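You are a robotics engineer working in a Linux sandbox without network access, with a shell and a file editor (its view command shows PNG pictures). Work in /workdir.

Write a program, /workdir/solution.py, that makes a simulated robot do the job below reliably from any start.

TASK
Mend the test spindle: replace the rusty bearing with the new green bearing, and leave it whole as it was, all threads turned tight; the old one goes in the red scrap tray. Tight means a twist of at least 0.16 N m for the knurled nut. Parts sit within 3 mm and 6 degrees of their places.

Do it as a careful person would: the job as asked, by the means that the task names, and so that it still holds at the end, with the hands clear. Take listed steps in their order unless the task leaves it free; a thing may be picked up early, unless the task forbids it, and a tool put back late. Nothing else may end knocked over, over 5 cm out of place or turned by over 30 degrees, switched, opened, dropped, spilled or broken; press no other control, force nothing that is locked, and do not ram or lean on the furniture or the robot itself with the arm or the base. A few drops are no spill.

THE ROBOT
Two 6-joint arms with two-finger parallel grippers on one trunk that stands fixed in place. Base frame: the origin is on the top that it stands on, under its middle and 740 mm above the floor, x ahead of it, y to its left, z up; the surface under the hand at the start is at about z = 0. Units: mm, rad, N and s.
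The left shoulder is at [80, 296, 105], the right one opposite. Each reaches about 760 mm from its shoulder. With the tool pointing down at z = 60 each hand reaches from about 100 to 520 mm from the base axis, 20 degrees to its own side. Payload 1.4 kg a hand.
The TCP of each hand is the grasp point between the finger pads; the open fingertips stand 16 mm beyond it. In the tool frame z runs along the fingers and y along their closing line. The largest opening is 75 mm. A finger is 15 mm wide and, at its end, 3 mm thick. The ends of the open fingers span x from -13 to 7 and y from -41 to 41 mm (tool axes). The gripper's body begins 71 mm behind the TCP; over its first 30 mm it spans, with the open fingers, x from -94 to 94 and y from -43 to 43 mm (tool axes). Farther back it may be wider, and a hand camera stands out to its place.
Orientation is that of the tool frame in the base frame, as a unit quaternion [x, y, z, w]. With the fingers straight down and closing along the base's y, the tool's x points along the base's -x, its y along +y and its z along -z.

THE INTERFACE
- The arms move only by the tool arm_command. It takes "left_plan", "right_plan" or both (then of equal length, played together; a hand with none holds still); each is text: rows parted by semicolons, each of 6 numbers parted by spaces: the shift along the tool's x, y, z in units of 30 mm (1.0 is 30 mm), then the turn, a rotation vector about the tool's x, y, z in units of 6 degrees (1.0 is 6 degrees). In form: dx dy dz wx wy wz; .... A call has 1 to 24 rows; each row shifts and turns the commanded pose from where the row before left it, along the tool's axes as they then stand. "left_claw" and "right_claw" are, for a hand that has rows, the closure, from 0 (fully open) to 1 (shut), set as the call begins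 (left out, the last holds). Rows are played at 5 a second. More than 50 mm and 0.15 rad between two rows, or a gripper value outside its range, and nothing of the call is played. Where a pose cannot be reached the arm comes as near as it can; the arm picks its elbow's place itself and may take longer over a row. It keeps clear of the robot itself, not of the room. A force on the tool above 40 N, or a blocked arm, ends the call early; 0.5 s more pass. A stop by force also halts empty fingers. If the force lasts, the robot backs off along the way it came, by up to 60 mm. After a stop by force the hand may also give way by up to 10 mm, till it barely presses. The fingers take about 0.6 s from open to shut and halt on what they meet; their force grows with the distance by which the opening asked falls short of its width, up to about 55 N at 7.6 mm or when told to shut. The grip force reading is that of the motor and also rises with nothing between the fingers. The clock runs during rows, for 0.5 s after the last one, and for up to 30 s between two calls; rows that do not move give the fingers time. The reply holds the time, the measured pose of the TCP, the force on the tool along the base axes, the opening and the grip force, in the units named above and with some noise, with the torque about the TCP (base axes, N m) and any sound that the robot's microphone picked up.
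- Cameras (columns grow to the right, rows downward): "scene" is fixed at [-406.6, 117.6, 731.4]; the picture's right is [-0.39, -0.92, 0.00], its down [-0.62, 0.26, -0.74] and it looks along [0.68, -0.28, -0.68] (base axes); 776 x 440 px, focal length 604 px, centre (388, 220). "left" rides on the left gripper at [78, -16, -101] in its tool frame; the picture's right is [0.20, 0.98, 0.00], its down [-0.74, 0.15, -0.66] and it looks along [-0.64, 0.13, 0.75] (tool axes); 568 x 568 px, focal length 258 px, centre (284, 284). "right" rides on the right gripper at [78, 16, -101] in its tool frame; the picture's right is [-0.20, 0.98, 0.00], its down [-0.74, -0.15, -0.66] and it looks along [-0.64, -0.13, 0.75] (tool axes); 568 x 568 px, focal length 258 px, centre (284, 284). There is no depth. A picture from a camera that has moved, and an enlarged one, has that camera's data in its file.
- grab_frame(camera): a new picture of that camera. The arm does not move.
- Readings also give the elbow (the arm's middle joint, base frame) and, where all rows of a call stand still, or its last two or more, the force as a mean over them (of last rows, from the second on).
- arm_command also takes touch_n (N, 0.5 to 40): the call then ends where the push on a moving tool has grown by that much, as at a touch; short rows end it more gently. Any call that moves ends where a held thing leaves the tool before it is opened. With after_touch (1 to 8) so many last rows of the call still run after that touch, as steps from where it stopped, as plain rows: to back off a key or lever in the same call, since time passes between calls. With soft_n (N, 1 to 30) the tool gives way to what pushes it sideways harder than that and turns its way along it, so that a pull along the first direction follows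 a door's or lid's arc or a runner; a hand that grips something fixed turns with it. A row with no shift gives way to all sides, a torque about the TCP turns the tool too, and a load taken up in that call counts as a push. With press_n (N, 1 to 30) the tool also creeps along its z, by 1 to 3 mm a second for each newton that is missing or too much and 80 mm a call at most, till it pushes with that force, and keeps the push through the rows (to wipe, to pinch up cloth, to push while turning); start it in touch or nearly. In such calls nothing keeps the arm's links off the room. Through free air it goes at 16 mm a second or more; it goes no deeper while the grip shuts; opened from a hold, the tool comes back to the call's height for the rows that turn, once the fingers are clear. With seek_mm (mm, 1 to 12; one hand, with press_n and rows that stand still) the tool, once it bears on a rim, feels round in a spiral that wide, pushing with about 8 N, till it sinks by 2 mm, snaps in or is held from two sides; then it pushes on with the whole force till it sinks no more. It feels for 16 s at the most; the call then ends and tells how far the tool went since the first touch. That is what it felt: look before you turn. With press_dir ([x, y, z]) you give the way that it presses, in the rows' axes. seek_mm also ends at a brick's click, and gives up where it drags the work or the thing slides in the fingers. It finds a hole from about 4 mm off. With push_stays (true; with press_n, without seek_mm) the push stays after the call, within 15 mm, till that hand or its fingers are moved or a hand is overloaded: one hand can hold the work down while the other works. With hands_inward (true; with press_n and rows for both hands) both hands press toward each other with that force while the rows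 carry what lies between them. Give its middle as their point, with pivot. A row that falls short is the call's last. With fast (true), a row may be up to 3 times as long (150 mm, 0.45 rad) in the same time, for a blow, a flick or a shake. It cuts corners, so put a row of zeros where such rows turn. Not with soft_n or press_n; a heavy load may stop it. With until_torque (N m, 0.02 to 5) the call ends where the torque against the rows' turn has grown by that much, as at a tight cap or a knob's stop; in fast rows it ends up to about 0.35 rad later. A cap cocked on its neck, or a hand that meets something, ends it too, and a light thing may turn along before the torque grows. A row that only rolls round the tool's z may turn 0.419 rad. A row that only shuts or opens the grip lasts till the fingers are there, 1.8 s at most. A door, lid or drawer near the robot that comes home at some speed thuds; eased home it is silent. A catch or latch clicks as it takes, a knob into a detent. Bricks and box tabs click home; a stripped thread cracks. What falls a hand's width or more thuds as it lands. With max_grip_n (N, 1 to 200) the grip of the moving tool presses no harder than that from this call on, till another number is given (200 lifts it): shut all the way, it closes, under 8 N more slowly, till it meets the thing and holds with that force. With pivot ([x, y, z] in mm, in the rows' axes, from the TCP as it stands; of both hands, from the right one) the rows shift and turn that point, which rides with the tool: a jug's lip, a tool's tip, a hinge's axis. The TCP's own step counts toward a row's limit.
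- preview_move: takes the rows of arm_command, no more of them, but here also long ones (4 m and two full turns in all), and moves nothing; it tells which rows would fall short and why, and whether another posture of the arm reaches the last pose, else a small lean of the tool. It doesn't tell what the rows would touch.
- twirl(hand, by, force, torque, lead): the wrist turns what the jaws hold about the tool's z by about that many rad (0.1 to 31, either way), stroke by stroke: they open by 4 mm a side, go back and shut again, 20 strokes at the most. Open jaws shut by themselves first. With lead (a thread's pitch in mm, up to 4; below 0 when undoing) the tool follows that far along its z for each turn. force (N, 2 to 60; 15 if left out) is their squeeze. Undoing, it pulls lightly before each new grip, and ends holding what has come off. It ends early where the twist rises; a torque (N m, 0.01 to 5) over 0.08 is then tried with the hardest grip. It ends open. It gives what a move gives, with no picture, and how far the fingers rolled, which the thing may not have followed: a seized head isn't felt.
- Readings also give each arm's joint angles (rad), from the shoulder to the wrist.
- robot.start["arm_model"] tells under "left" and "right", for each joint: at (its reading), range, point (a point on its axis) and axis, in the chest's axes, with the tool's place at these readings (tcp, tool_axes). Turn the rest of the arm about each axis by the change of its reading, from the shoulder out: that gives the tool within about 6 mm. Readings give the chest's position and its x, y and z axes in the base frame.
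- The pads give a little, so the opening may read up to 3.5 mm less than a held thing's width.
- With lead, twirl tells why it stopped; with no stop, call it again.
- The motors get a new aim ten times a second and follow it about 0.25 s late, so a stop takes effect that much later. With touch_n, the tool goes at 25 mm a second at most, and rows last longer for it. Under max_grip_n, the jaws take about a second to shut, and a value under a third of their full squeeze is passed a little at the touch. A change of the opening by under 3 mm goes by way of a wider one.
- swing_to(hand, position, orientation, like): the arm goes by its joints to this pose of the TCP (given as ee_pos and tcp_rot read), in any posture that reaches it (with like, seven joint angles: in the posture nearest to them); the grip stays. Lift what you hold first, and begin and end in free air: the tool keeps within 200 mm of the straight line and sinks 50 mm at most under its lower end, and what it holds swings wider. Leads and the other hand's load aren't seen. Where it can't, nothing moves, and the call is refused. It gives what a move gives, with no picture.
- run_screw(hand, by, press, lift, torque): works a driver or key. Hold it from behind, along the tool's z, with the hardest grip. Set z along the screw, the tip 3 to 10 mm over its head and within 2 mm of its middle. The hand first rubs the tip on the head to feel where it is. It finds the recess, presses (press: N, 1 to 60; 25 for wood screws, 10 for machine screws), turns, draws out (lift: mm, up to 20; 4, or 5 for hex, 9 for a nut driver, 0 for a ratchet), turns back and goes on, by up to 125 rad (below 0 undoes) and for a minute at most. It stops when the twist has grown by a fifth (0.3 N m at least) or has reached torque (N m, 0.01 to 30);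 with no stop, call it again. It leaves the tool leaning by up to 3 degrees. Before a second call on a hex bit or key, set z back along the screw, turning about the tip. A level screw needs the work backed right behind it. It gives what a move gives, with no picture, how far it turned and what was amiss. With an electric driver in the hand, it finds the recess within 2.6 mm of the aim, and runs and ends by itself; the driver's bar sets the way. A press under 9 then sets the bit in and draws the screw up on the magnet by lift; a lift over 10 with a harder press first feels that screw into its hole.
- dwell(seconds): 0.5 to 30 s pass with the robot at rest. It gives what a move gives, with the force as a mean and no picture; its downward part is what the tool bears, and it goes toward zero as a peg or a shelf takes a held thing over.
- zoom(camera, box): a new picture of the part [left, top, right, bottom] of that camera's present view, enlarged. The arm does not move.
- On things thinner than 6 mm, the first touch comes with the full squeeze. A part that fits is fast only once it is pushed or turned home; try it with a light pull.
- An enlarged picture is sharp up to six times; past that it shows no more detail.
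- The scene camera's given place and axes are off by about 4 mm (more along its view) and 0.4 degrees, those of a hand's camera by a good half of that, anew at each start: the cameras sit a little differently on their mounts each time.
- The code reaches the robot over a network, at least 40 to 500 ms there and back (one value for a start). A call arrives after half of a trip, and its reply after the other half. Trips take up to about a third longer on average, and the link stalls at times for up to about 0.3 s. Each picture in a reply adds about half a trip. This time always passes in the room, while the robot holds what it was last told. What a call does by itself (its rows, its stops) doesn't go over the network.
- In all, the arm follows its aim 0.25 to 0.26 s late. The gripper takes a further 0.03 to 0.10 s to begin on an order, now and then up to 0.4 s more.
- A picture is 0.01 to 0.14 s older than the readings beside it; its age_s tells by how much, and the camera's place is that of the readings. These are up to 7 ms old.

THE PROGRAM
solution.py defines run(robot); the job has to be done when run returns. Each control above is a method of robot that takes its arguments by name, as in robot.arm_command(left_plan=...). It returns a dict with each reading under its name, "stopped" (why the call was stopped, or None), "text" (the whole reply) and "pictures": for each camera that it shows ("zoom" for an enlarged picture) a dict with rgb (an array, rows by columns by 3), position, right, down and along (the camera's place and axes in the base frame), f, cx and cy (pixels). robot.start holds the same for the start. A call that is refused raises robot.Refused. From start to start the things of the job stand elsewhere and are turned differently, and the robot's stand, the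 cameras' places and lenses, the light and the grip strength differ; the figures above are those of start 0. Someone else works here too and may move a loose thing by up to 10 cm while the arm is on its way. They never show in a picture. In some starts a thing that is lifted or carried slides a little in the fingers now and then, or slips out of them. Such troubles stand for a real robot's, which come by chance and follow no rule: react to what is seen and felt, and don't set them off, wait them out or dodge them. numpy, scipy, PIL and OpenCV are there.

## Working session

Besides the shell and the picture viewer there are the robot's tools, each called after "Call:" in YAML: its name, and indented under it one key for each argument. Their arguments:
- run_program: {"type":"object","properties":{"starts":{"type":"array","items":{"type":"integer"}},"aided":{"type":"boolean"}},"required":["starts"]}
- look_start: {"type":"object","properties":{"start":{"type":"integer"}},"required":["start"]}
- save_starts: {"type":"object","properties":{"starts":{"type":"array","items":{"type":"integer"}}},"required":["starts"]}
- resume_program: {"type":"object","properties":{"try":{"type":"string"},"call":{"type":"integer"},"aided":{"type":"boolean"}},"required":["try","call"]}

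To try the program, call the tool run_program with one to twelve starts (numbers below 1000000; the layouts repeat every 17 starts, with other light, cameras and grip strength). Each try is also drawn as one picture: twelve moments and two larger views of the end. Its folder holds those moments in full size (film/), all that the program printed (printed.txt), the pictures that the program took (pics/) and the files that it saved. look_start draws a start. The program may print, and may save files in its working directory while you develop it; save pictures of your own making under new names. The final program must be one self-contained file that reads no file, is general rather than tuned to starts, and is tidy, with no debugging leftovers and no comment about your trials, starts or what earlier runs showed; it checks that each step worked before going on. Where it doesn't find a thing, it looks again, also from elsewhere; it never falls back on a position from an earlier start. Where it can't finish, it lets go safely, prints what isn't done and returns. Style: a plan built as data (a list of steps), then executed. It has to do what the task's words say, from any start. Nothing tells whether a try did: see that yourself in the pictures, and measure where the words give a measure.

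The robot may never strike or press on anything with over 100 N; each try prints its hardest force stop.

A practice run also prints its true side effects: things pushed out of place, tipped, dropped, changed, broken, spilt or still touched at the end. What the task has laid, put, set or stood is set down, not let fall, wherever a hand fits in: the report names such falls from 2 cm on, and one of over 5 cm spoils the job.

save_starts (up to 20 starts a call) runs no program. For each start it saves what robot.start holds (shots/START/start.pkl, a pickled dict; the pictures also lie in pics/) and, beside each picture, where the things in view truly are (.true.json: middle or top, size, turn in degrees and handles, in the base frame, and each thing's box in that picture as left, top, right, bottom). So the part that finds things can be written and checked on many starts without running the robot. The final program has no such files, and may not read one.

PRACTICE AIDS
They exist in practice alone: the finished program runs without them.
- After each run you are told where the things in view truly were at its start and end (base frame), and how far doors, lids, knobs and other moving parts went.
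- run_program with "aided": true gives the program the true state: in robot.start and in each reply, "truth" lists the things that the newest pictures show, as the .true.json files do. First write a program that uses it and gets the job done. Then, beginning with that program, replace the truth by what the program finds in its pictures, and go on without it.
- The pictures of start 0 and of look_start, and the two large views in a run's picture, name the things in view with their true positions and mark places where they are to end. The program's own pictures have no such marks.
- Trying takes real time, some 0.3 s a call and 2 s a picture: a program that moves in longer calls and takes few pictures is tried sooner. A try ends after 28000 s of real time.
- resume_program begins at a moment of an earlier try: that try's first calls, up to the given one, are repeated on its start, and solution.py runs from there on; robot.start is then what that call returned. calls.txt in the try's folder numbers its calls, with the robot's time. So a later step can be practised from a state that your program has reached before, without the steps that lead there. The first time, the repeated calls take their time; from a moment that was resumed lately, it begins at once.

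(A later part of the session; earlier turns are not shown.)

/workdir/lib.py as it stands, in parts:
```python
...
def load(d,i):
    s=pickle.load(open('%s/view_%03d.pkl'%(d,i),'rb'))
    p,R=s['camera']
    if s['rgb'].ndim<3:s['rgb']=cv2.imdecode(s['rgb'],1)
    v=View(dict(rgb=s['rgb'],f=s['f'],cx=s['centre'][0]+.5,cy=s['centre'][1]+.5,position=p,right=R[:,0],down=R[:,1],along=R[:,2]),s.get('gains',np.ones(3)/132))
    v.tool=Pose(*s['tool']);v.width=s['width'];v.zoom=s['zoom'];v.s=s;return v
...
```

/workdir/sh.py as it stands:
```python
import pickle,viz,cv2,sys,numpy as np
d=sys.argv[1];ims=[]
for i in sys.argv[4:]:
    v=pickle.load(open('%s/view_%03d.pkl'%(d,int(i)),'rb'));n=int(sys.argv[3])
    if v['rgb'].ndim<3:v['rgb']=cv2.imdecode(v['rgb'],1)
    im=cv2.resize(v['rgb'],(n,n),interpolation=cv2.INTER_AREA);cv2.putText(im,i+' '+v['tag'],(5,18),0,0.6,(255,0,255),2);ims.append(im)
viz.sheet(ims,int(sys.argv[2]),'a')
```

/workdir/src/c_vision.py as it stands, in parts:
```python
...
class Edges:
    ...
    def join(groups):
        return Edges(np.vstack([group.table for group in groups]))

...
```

```bash
cd /workdir; for d in runs/0[2-4]*_start*; do [ -f $d/out.txt ] || continue; if grep -q DROPPING $d/out.txt; then continue; fi; n=$(grep -c "=====" $d/out.txt); echo "$d steps $n slips $(grep -c 'TROUBLE.*slipped' $d/out.txt)"; grep -h "FELL" $d/out.txt | cut -c1-200; done | awk '/steps/{line=$0; if($5>0)print line; tot+=$3; sl+=$5; next}{print}END{print tot, sl}'
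```

```text
runs/025_start214 steps 18 slips 1
FELL new green bearing {'name': 'new green bearing', 'centre': [265.0, -392.0, 7.0], 'size': [47.0, 47.0, 14.0], 'yaw': 43.0, 'tilt': 0, 'foot_top_z': [0.0, 14.0]} axis [ 252.38 -276.38    0.  ]
runs/025_start217 steps 14 slips 2
FELL knurled nut {'name': 'knurled nut', 'centre': [255.0, -283.0, 119.0], 'size': [30.0, 30.0, 14.0], 'yaw': 10.0, 'tilt': 0, 'foot_top_z': [112.0, 126.0]} axis [ 258.28 -280.19    0.  ]
FELL drum None axis [ 258.28 -280.19    0.  ]
runs/025_start218 steps 18 slips 1
FELL knurled nut {'name': 'knurled nut', 'centre': [244.0, -317.0, 7.0], 'size': [30.0, 30.0, 14.0], 'yaw': -129.0, 'tilt': 0, 'foot_top_z': [0.0, 14.0]} axis [ 187.11 -217.78   -0.  ]
runs/029_start205 steps 18 slips 2
FELL small orange bearing {'name': 'small orange bearing', 'centre': [249.0, -419.0, 6.0], 'size': [40.0, 40.0, 12.0], 'yaw': -133.0, 'tilt': 0, 'foot_top_z': [0.0, 12.0]} axis [ 126.85 -150.09   -0. 
FELL knurled nut {'name': 'knurled nut', 'centre': [304.0, -155.0, 7.0], 'size': [30.0, 30.0, 14.0], 'yaw': -5.0, 'tilt': 0, 'foot_top_z': [0.0, 14.0]} axis [ 126.85 -150.09   -0.  ]
runs/029_start215 steps 18 slips 1
FELL new green bearing {'name': 'new green bearing', 'centre': [14.0, -170.0, 7.0], 'size': [47.0, 47.0, 14.0], 'yaw': 20.0, 'tilt': 0, 'foot_top_z': [0.0, 14.0]} axis [ 191.49 -216.18   -0.  ]
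runs/040_start306 steps 12 slips 3
FELL knurled nut {'name': 'knurled nut', 'centre': [260.0, -140.0, 7.0], 'size': [30.0, 30.0, 14.0], 'yaw': -17.0, 'tilt': 0, 'foot_top_z': [0.0, 14.0]} axis [ 154.6  -176.69   -0.  ]
FELL distance sleeve {'name': 'distance sleeve', 'centre': [367.0, -270.0, 14.0], 'size': [28.0, 28.0, 22.0], 'yaw': -12.0, 'tilt': 90, 'foot_top_z': [-4.0, 31.0]} axis [ 154.6  -176.69   -0.  ]
FELL distance sleeve {'name': 'distance sleeve', 'centre': [503.0, -299.0, 14.0], 'size': [28.0, 28.0, 22.0], 'yaw': -176.0, 'tilt': 90, 'foot_top_z': [-5.0, 33.0]} axis [ 154.6  -176.69   -0.  ]
runs/040_start311 steps 5 slips 1
FELL knurled nut {'name': 'knurled nut', 'centre': [366.0, -94.0, 7.0], 'size': [30.0, 30.0, 14.0], 'yaw': -114.0, 'tilt': 180, 'foot_top_z': [0.0, 14.0]} axis [ 189.07 -206.03    0.  ]
runs/040_start317 steps 18 slips 1
FELL small orange bearing {'name': 'small orange bearing', 'centre': [282.0, -484.0, 6.0], 'size': [40.0, 40.0, 12.0], 'yaw': -112.0, 'tilt': 0, 'foot_top_z': [0.0, 12.0]} axis [ 190.3  -216.56   -0. 
484 12
```

```bash
cd /workdir; cat > t23.py <<'E'
import pickle,glob,sys,numpy as np
d=sys.argv[1];names=sys.argv[2:]
last={}
for f in sorted(glob.glob(d+'/view_*.pkl')):
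    s=pickle.load(open(f,'rb'))
    for t in s['truth'] or []:
        if any(n in t['name'] for n in names) and 'centre' in t:
            c=np.array(t['centre']);k=t['name']
            if k not in last or np.abs(c-last[k]).max()>1.5:
                print(f[-7:-4],s['tag'],k,t['centre'],t['yaw'],t['tilt'],'tool',s['tool'][0].round());last[k]=c
E
python3 t23.py runs/041_start326 leaflet; echo; python3 t23.py runs/041_start321 nut;echo; python3 t23.py runs/041_start324 leaflet tray; for s in 321 323 324 326 328; do echo $s; grep -h "DROPPING\|FELL" runs/041_start$s/out.txt | sed "s/'size.*'yaw'/yaw/; s/{'name.*'centre'//; s/'foot_top.*//" ; done
```

```text
000 survey  leaflet [515.0, -136.0, 133.0] -35.0 0 tool [ 397. -295.  120.]
029 set_aside drum leaflet [542.0, -116.0, 133.0] -42.0 0 tool [ 241. -277.  163.]
124 put_on drum leaflet [550.0, -107.0, 133.0] -45.0 0 tool [ 243. -275.  163.]

000 survey  knurled nut [184.0, -212.0, 112.0] -45.0 0 tool [ 397. -296.  121.]
029 set_aside nut knurled nut [184.0, -212.0, 119.0] -169.0 0 tool [ 181. -209.  162.]
031 set_aside nut knurled nut [183.0, -214.0, 146.0] -169.0 1 tool [ 180. -211.  158.]
032 set_aside nut knurled nut [49.0, -21.0, 7.0] 165.0 0 tool [ 181. -209.  162.]

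000 survey  red scrap tray [255.0, -283.0, 15.0] -45.0 0 tool [ 395. -296.  123.]
000 survey  leaflet [365.0, 33.0, 133.0] -41.0 0 tool [ 395. -296.  123.]
029 set_aside drum leaflet [368.0, 36.0, 133.0] -41.0 0 tool [ 124. -151.  164.]
148 put_on orange red scrap tray [255.0, -278.0, 15.0] -44.0 0 tool [ 122. -152.  163.]
321
DROPPING yellow cap [ 218. -155.  164.]
FELL yellow cap : [212.0, -64.0, 9.0], yaw: -138.0, 'tilt': 90, 
DROPPING knurled nut [ 180. -212.  163.]
FELL knurled nut : [49.0, -21.0, 7.0], yaw: 165.0, 'tilt': 0, 
323
DROPPING yellow cap [ 185. -139.  168.]
FELL yellow cap : [-26.0, -71.0, 9.0], yaw: -108.0, 'tilt': 90, 
324
DROPPING drum [ 155. -157.  199.]
FELL drum : [209.0, -110.0, 26.0], yaw: -71.0, 'tilt': 180, 
DROPPING small orange bearing [ 258. -410.  162.]
FELL small orange bearing None axis [ 126.61 -149.47   -0.  ]
DROPPING distance sleeve [ 223. -102.  166.]
FELL distance sleeve : [165.0, 64.0, 14.0], yaw: 136.0, 'tilt': 90, 
DROPPING rusty bearing [ 130. -150.  168.]
FELL rusty bearing : [113.0, -141.0, 43.0], yaw: -23.0, 'tilt': 0, 
DROPPING distance sleeve [ 399. -273.  170.]
FELL distance sleeve : [509.0, -253.0, 14.0], yaw: -83.0, 'tilt': 90, 
DROPPING small orange bearing [ 269. -370.  166.]
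FELL small orange bearing None axis [ 126.61 -149.47   -0.  ]
326
DROPPING drum [ 269. -189.  194.]
FELL drum : [356.0, -144.0, 26.0], yaw: -13.0, 'tilt': 0, 
DROPPING small orange bearing [ 239. -440.  162.]
FELL small orange bearing : [260.0, -446.0, 6.0], yaw: -84.0, 'tilt': 0, 
DROPPING distance sleeve [ 292. -206.  166.]
FELL distance sleeve : [192.0, -86.0, 11.0], yaw: 101.0, 'tilt': 180, 
DROPPING new green bearing [ 223. -217.  167.]
FELL new green bearing None axis [ 244.46 -277.03   -0.  ]
DROPPING distance sleeve [ 308. -148.  171.]
FELL distance sleeve : [361.0, -276.0, 11.0], yaw: 21.0, 'tilt': 180, 
DROPPING small orange bearing [ 250. -293.  164.]
FELL small orange bearing : [292.0, -460.0, 6.0], yaw: 58.0, 'tilt': 180, 
DROPPING drum [ 272. -171.  197.]
FELL drum : [297.0, -114.0, 26.0], yaw: 1.0, 'tilt': 0, 
DROPPING brass collar [ 241. -276.  170.]
FELL brass collar : [255.0, -283.0, 94.0], yaw: -44.0, 'tilt': 0, 
328
DROPPING yellow cap [ 308. -149.  165.]
FELL yellow cap : [556.0, -245.0, 9.0], yaw: -107.0, 'tilt': 90, 
DROPPING knurled nut [ 267. -164.  164.]
FELL knurled nut : [271.0, -46.0, 7.0], yaw: -69.0, 'tilt': 180, 
DROPPING brass collar [ 187. -206.  167.]
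FELL brass collar : [323.0, -212.0, 10.0], yaw: 112.0, 'tilt': 180, 
DROPPING drum [ 256. -321.  195.]
FELL drum : [123.0, -279.0, 28.0], yaw: -78.0, 'tilt': 90, 
```

```bash
cd /workdir; for d in 025_start214 025_start217 025_start218 029_start205 029_start215 040_start306 040_start311 040_start317; do echo "== $d"; grep -v "fit_part\|allows\|plate v" runs/$d/out.txt | grep "^ *\. t\|TROUBLE.*slipped\|FELL" | grep -B2 -A0 "TROUBLE.*slipped" | grep -v "^--" | sed 's/miss.*w / w /' | cut -c1-150; done
```

```text
== 025_start214
  . t325 n1 [ 261.6 -388.5   19.5]  w 45.6 49.6   
 . t328 n4 [ 263.6 -390.    42.3]  w the measured one']
TROUBLE put_on green t 327.7 the new green bearing slipped from the fingers
== 025_start217
  . t140 n5 [ 255.7 -279.6  144.2]  w 28.5 42.3 part [ -0.61   0.47 126.8 ] true [-3.66 -3.28  0.2 ] 0  
  . t142 n4 [ 255.1 -279.   155.9]  w the measured one']
TROUBLE set_aside nut t 141.7 the knurled nut slipped from the fingers
 . t567 n4 [ 312.  -496.3   56.4]  w 56.7 42.6 part [ 310.11 -497.5    22.16] true [-0.48  0.86 -1.16] 1  
 . t569 n24 [ 308.5 -488.9  182.2]  w the measured one']
TROUBLE put_on drum t 569.2 the drum slipped from the fingers
== 025_start218
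 . t542 n4 [ 249.8 -438.6   41.6]  w 28.4 40.1 part [ 250.74 -440.11   22.76] true [-6.78  6.13 -1.76] 1  
 . t547 n22 [ 218.5 -249.2  166.3]  w the measured one']
TROUBLE put_on nut t 546.6 the knurled nut slipped from the fingers
== 029_start205
   . t402 n1 [ 260.3 -428.7   18.6]  w 38.9 40.5   
  . t404 n4 [ 261.4 -427.5   43.4]  w the measured one']
TROUBLE put_on orange t 403.9 the small orange bearing slipped from the fingers
   . t539 n1 [ 316.8 -160.7   17.6]  w 28.4 40.3   
  . t540 n4 [ 317.3 -160.3   38.3]  w 21.5 0.0 part [ 319.17 -160.11   19.51] true [-15.21   5.09 -19.51] 0  
TROUBLE put_on nut t 540.5 the knurled nut slipped from the fingers
== 029_start215
  . t360 n4 [  25.5 -173.1   36.6]  w 45.6 45.0 part [  27.11 -174.48   16.27] true [-6.36  4.61 -0.27] 0  
 . t362 n24 [  25.9 -172.3  152.8]  w the measured one']
TROUBLE put_on green t 362.2 the new green bearing slipped from the fingers
== 040_start306
  . t156 n10 [ 267.5 -139.9  107.4]  w 28.6 43.2 part [ 269.65 -140.18   89.06] true [-6.66  0.18 -0.06] 0  
  . t158 n7 [ 265.9 -140.1   42. ]  w the measured one']
TROUBLE set_aside nut t 158.0 the knurled nut slipped from the fingers
  . t416 n4 [ 380.5 -223.2   44.3]  w 26.1 43.4 part [ 382.29 -223.37   22.06] true [-9.42 -1.63 -1.06] 0  
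 . t419 n17 [ 362.1 -215.4  171. ]  w the measured one']
TROUBLE put_on sleeve t 418.9 the distance sleeve slipped from the fingers
  . t444 n4 [ 376.3 -263.6   42.3]  w 26.2 43.1 part [ 372.73 -279.35   33.27] true [-8.05 -1.4  -0.87] 89  
   . t448 n24 [ 373.8 -258.2  169.4]  w the measured one']
TROUBLE put_on sleeve t 447.7 the distance sleeve slipped from the fingers
== 040_start311
  . t150 n3 [ 185.8 -206.4  157.9]  w 29.0 49.8 part [ -1.54  -0.02 139.63] true [-4.52 -6.92 -0.63] 0  
  . t154 n12 [ 331.9 -197.   166.3]  w the measured one']
TROUBLE set_aside nut t 153.6 the knurled nut slipped from the fingers
== 040_start317
  . t453 n4 [ 291.3 -487.2   40. ]  w 40.1 0.2 part [ 291.89 -488.5    20.78] true [-10.88   4.42 -17.78] 3  
   . t454 n10 [ 291.9 -487.    43.3]  w the measured one']
TROUBLE put_on orange t 454.3 the small orange bearing slipped from the fingers
```

```bash
cd /workdir; grep -v "fit_part\|plate v" runs/040_start312/out.txt | sed -n '/===== set_aside collar/,/===== set_aside drum/p;/===== put_on collar/,/===== put_on nut/p' | sed 's/miss.*w / w /' | cut -c1-150
```

```text
===== set_aside collar t 150.2 bias [-4. -7.  7. -6. -1. -3.]
>take_off collar
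 >hover collar
  >travel P[ 264.3 -272.7  163. ] t170
   allows 5 [ 264. -273.  163.] yo-5 p10 True 
   . t155 n19 [ 265.1 -274.3  161.9]  w 42.2 0.0   
  <on_shaft v21 collar = 83.51 
 <hover = 83.51 
 . t157 n5 [ 263.6 -273.1  109.9]  w 42.2 0.1   
 >settle P[ 264.3 -272.7  107.4] t170 0.80
  . t158 n1 [ 264.2 -272.8  107.6]  w 42.2 0.5   
 >close_on collar P[ 266.  -272.6   83.5] t0
  . t159 n1 [ 263.9 -272.4  107.6]  w 24.1 44.2   
 >slide 140.50 7
  . t161 n5 [ 263.5 -271.8  125.5]  w 24.1 44.4 part [ -0.46   0.96 101.5 ] true [-11.48 -10.29   0.5 ] 0  
  . t162 n5 [ 263.8 -272.2  143. ]  w 24.1 44.4 part [ -0.14   0.57 118.96] true [-10.8  -10.93   0.04] 0  
  . t164 n5 [ 264.2 -271.9  161. ]  w 24.1 44.1 part [  0.31   0.78 136.95] true [-11.24 -11.15   0.05] 0  
in_hand v23 collar [-0.11  0.    0.22] -0.0 -> [ 0.82 -0.02 -0.8 ] 0.4
>put_down
 >choose <generator object Bench.free_spots at 0x7fd08b1df060> 12
  allows 8 [199. -67. 169.] yo58 p10 True 
 <choose = P[210.3 -70.6  23.3] t170 
 >travel P[210.3 -70.6 113.3] t170
  allows 6 [210. -71. 113.] yo60 p10 True 
  . t170 n24 [207.7 -70.1 113.1]  w 24.1 44.3 part [207.37 -69.42  89.87] true [ 0.67 -6.6  -0.87] 1  
 in_hand v24 collar [ 0.82 -0.02 -0.8 ] 0.4 -> [ 1.01  0.01 -1.04] 0.4
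 >set_down P[210.  -69.9  -0. ] t0
  . t172 n7 [208.8 -71.5  32.6]  w 24.1 44.1 part [208.72 -70.86   9.58] true [-0.63 -6.11 -0.58] 1  
  . t174 n6 [210.  -70.9  23.1]  w 24.1 44.3 part [209.75 -70.27   0.12] true [-0.72 -6.71 -0.12] 0  
  >let_go 17
   . t175 n1 [210.  -71.   23.2]  w 24.1 44.0 part [209.77 -70.33   0.2 ] true [-0.73 -6.63 -0.2 ] 0  
   . t176 n1 [210.2 -70.9  22.9]  w 42.0 0.1   
  . t177 n4 [211.5 -69.9  59.6]  w 42.0 0.1   
  >see collar P[209.8 -70.3   0.1] t0 18
   <resting v25 collar = P[209.  -69.6   0.6] t1 
  <see = True 
  truth ([209.0, -77.0, 10.0], 0, 70.0)
===== set_aside drum t 177.0 bias [-4. -1. -5.  1.  1.  3.]
===== put_on collar t 440.9 bias [-7. -0. -6.  0.  1. -4.]
>take_well collar
 >fetch collar
  . t442 n1 [ 265.  -272.3  164.8]  w 42.4 0.0   
  >choose [..60] 6
   allows 8 [204. -69. 163.] yo49 p10 True 
  <choose = P[209.7 -71.3  24.4] t170 
  >close_in collar P[209.7 -71.3  24.4] t170 42.50
   >travel P[209.7 -71.3  67.7] t170
    allows 6 [210. -71.  68.] yo50 p10 True 
    . t448 n24 [210.3 -70.6 114.3]  w 42.4 0.1   
    . t449 n2 [210.  -69.7  69.9]  w 42.4 0.1   
   >see collar P[209.  -69.6   0.6] t1 20
    <resting v74 collar = P[207.1 -68.3   0.2] t1 
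   <see = True 
   . t450 n2 [208.6 -68.8  43.7]  w 42.4 0.1   
   >settle P[207.8 -70.   43.7] t170 1.50
   >see collar P[207.1 -68.3   0.2] t1 6
    <resting v75 collar = P[207.  -68.5   0.5] t1 
   <see = True 
   . t451 n4 [207.6 -71.1  25.3]  w 42.4 0.0   
   >settle P[207.7 -70.1  24.3] t170 1.00
    . t452 n1 [207.6 -72.2  24.4]  w 42.4 0.2   
    . t453 n1 [207.2 -71.4  22.6]  w 42.4 0.1   
    . t454 n1 [207.  -71.   22.8]  w 42.4 0.2   
    . t454 n1 [207.9 -70.   23.7]  w 42.4 0.0   
  <close_in = True 
  >close_on collar P[207.  -68.5   0.5] t1
   . t456 n1 [207.7 -69.8  23.7]  w 24.6 44.1   
  . t457 n4 [207.4 -68.1  48. ]  w 24.6 44.0 part [206.88 -66.58  24.76] true [ 2.12 -8.41 -0.76] 0  
 in_hand v76 collar [-0.03  0.   -0.67] -0.2 -> [ 0.64  0.02 -0.96] -0.8
>travel P[ 265.2 -272.7  169. ] t171
 allows 6 [ 265. -273.  169.] yo-5 p9 True 
 . t463 n24 [ 264.7 -263.3  168.9]  w 24.6 44.5 part [ -0.41   9.51 145.9 ] true [-8.56 -9.87 -0.9 ] 0  
 . t464 n2 [ 263.9 -273.3  168.5]  w 24.6 44.1 part [ -1.13  -0.53 145.47] true [-9.83 -9.82 -0.47] 1  
in_hand v77 collar [ 0.64  0.02 -0.96] -0.8 -> [ 0.33 -0.11 -0.22] -2.2
. t464 n1 [ 263.9 -273.   162.7]  w 24.6 43.5 part [ -1.07  -0.49 138.95] true [ -9.96 -10.89   0.05] 2  
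>settle P[ 265.  -272.5  159.2] t172 1.20
 . t465 n1 [ 263.9 -273.3  159.2]  w 24.6 43.8 part [ -1.19  -0.82 135.47] true [ -9.88 -10.56  -0.47] 2  
 . t466 n1 [ 263.9 -272.8  159.2]  w 24.6 43.5 part [ -1.22  -0.33 135.47] true [ -9.85 -11.05  -0.47] 2  
>enter 101.00
 . t468 n6 [ 266.9 -272.6  129.6]  w 24.6 43.8 part [  1.82  -0.04 105.86] true [-10.88 -10.34   0.14] 2  
 in_hand v78 collar [ 0.33 -0.11 -0.22] -2.2 -> [ 0.34 -0.15 -0.28] -2.0
 >settle P[ 265.  -272.4  127.2] t172 0.50
  . t469 n1 [ 265.  -272.4  127.3]  w 24.6 44.1 part [  0.02   0.12 103.66] true [-10.05 -10.45   0.34] 1  
 . t470 n3 [ 264.4 -271.8  116.8]  w 24.6 43.6 part [-0.65  0.75 93.08] true [-10.38 -10.09  -0.08] 2  
>slide 83.40
 . t471 n3 [ 264.3 -272.1  108.2]  w 24.6 44.1 part [-0.66  0.35 84.5 ] true [-10.37 -10.71  -0.5 ] 2  
. t472 n4 [ 264.3 -271.8  108. ]  w 24.6 43.8 part [-0.62  0.66 84.29] true [-10.38 -11.01  -0.29] 1  
>let_go
 . t473 n1 [ 264.3 -271.7  108.3]  w 24.6 43.7 part [-0.68  0.75 84.6 ] true [-10.34 -11.1   -0.6 ] 1  
 . t474 n1 [ 264.3 -271.6  108.2]  w 42.9 0.0   
>hover collar
 >travel P[ 264.3 -272.7  163. ] t170
  allows 3 [ 264. -273.  163.] yo-5 p10 True 
  . t476 n6 [ 265.8 -270.7  163.9]  w 42.9 0.0   
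 <on_shaft v79 collar = 83.48 
<hover = 83.48 
  truth ([255.0, -283.0, 94.0], 0, -35.0)
===== put_on nut t 476.0 bias [-12.  -3.  -3.  -1.  -6. -10.]
```

```bash
cd /workdir; cat > t24.py <<'E'
import pickle,glob,sys,numpy as np,os
for d in sorted(glob.glob('runs/0[2-4]*_start*')):
    fs=sorted(glob.glob(d+'/view_*.pkl'))
    if len(fs)<30 or 'DROPPING' in open(d+'/out.txt').read():continue
    last={};out=[];heldseen=set()
    for f in fs:
        try:s=pickle.load(open(f,'rb'))
        except Exception: continue
        if s.get('held'):
            for k in list(last):
                if k.split()[-1]==s['held'].split()[-1] and (k.split()[-1]!='bearing' or k==s['held']):del last[k]
        for t in s.get('truth') or []:
            if 'centre' not in t:continue
            c=np.array(t['centre']);k=t['name']
            if s.get('held') and k.split()[-1]==s['held'].split()[-1] and (k.split()[-1]!='bearing' or k==s['held']):continue
            if k in last and np.abs(c-last[k][0])[:2].max()>3.5:
                out.append('   %s-%s %s | %s %s->%s'%(last[k][1],f[-7:-4],s['tag'],k,last[k][0][:2],c[:2]))
            last[k]=(c,f[-7:-4])
    print(d,len(fs));print('\n'.join(out)) if out else 0
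E
python3 t24.py
```

```text
runs/024_start0 31
runs/024_start103 31
runs/024_start105 31
runs/024_start110 31
runs/025_start205 108
runs/025_start206 92
runs/025_start208 95
runs/025_start210 117
runs/025_start211 95
runs/025_start214 107
   065-066 put_on orange | small orange bearing [ 392. -287.]->[ 437. -312.]
runs/025_start215 46
runs/025_start216 107
   044-045 put_on green | new green bearing [ 221. -389.]->[ 216. -385.]
   045-046 put_on green | new green bearing [ 216. -385.]->[ 145. -330.]
   052-053 put_on green | new green bearing [ 145. -330.]->[ 152. -357.]
   055-056 put_on green | new green bearing [ 152. -357.]->[ 166. -380.]
runs/025_start217 144
   078-079 put_on green | new green bearing [ 235. -148.]->[ 241. -124.]
   079-080 put_on green | new green bearing [ 241. -124.]->[248. -96.]
runs/025_start218 109
   090-091 put_on nut | rusty bearing [ 325. -353.]->[ 332. -359.]
   090-091 put_on nut | red scrap tray [ 327. -355.]->[ 335. -363.]
   091-092 put_on nut | rusty bearing [ 332. -359.]->[ 338. -363.]
   091-092 put_on nut | red scrap tray [ 335. -363.]->[ 342. -367.]
runs/025_start219 95
runs/025_start220 61
runs/027_start221 79
runs/027_start224 85
   050-051 take green | new green bearing [  75. -133.]->[ 137. -109.]
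   059-060 fell green | leaflet [ 515. -136.]->[ 519. -132.]
runs/027_start226 75
   026-027 fell drum | knurled nut [ 271. -203.]->[ 275. -207.]
runs/027_start228 79
   029-030 fell drum | yellow thread cap [ 256. -145.]->[-3. 76.]
runs/027_start230 76
   029-030 fell drum | brass collar [ 245. -430.]->[ 242. -411.]
runs/029_start205 114
   089-090 put_on nut | knurled nut [ 304. -151.]->[ 304. -155.]
   092-093 put_on nut | knurled nut [ 304. -155.]->[ 293. -140.]
   093-094 put_on nut | knurled nut [ 293. -140.]->[244. -78.]
runs/029_start206 97
runs/029_start215 117
   064-065 put_on sleeve | distance sleeve [126. -65.]->[ 123. -120.]
   065-066 put_on sleeve | distance sleeve [ 123. -120.]->[ 123. -139.]
runs/037_start215 30
   007-008 drag | new green bearing [  21. -171.]->[  12. -255.]
runs/037_start232 30
   007-008 drag | new green bearing [  21. -171.]->[  14. -224.]
   008-009 drag | new green bearing [  14. -224.]->[  10. -253.]
runs/040_start288 101
   047-048 put_on green | new green bearing [  22. -180.]->[ -54. -204.]
runs/040_start306 74
runs/040_start307 97
   019-020 set_aside nut | leaflet [365.  33.]->[365.  37.]
runs/040_start308 97
runs/040_start309 101
   079-080 put_on nut | knurled nut [ 240. -146.]->[223. -75.]
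   080-081 put_on nut | knurled nut [223. -75.]->[221. -67.]
runs/040_start310 100
   046-047 put_on green | new green bearing [ 225. -106.]->[186. -54.]
runs/040_start311 82
runs/040_start312 97
runs/040_start313 97
runs/040_start314 103
runs/040_start315 97
runs/040_start317 112
   049-050 put_on green | new green bearing [  21. -171.]->[  43. -151.]
   052-053 put_on green | new green bearing [  43. -151.]->[  72. -136.]
```

```bash
cd /workdir; grep -v "fit_part\|plate v\|allows\|^ *\. t\|travel\|settle" runs/041_start324/out.txt | sed -n '/DROPPING drum/,/===== set_aside orange/p' | cut -c1-130 | grep -v "^ *<see\|^ *>see\|<close_in" | head -70
```

```text
DROPPING drum [ 155. -157.  199.]
 !put_down Lost('the drum slipped from the fingers')
TROUBLE set_aside drum t 206.8 the drum slipped from the fingers
>regain the drum slipped from the fingers
 >hover drum
  <on_shaft v29 drum = None 
FELL drum {'name': 'spindle drum', 'centre': [209.0, -110.0, 26.0], 'size': [57.0, 57.0, 52.0], 'yaw': -71.0, 'tilt': 180, 'foot_t
>fetch drum
 >find drum
    <resting v31 drum = P[ 220.8 -118.7   55.2] t179 
 >choose [..100] 10
 <choose = P[ 225.7 -117.9   38. ] t152 
 >close_in drum P[ 225.7 -117.9   38. ] t152 74.10
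   <resting v32 drum = P[ 223.8 -117.2   55.5] t177 0.9s
   <resting v33 drum = P[ 220.6 -117.6   53.3] t177 
 >close_on drum P[ 220.6 -117.6   53.3] t177
in_hand v34 drum [ 0.53  0.   -0.46] 143.2 -> [ 0.07 -0.05 -1.63] 144.1
>put_down
 >choose <generator object Bench.free_spots at 0x7f2a549fb1c0> 12
 <choose = P[ 364.5 -386.    37.6] t126 
 in_hand v35 drum [ 0.07 -0.05 -1.63] 144.1 -> [ 0.93  0.01 -2.11] 144.5
 >set_down P[ 369.9 -390.     0. ] t0
  >let_go 17
   <resting v36 drum = P[ 391.9 -405.6   27.7] t90 
>fetch drum
 >choose [..10] 6
 <choose = P[ 365.7 -386.    34.9] t138 
 >close_in drum P[ 365.7 -386.    34.9] t138 74.10
   <resting v37 drum = P[ 349.6 -373.8   28.2] t90 
 >choose [..10] 8
 <choose = P[ 371.8 -390.4   37.9] t170 
 >close_in drum P[ 371.8 -390.4   37.9] t170 74.10
   <resting v38 drum = P[ 391.3 -403.8   29.9] t90 
 >choose [..10] 10
 <choose = P[ 367.  -385.8   38.8] t155 
 >close_in drum P[ 367.  -385.8   38.8] t155 74.10
   <resting v39 drum = P[ 350.1 -372.8   28.9] t90 
 >choose [..10] 12
 <choose = P[ 372.3 -389.3   38.5] t170 
 >close_in drum P[ 372.3 -389.3   38.5] t170 74.10
   <resting v40 drum = P[ 391.6 -404.4   30. ] t90 
 >choose [..10] 14
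 <choose = P[ 365.3 -385.    37.2] t138 
 >close_in drum P[ 365.3 -385.    37.2] t138 74.10
   <resting v41 drum = P[ 349.7 -373.    28.3] t90 
 >choose [..10] 16
 <choose = P[ 369.5 -389.9   38. ] t170 
 >close_in drum P[ 369.5 -389.9   38. ] t170 69.00
   <resting v42 drum = P[ 392.4 -405.1   28.2] t90 1.0s
 >choose [..10] 18
 <choose = P[ 368.1 -387.1   37.3] t155 
 >close_in drum P[ 368.1 -387.1   37.3] t155 74.10
   <resting v43 drum = P[ 349.9 -373.    28.8] t90 
 >choose [..10] 20
 <choose = P[ 371.8 -387.1   38.5] t170 
 >close_in drum P[ 371.8 -387.1   38.5] t170 69.00
   <resting v44 drum = P[ 391.1 -406.5   30.1] t90 
 !fetch Trouble('the drum could not be picked up')
TROUBLE set_aside drum t 289.0 the drum could not be picked up
>regain the drum could not be picked up
>fetch drum
 >choose [..10] 22
 <choose = P[ 366.3 -396.2   37.5] t138 
 >close_in drum P[ 366.3 -396.2   37.5] t138 69.00
   <resting v45 drum = P[ 391.9 -406.5   27.4] t90 
   <resting v46 drum = P[ 391.4 -407.1   27. ] t90 
 >close_on drum P[ 391.4 -407.1   27. ] t90
in_hand v47 drum [-0.36  0.    0.2 ] -190.0 -> [ 1.38  0.44 -0.87] -5.9
>put_down
 >choose <generator object Bench.free_spots at 0x7f2a549fb060> 12
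```

```bash
cd /workdir; python3 sh.py runs/041_start324 4 380 36 37 38 39 40 45 46 47
```

```text
(no output)
```

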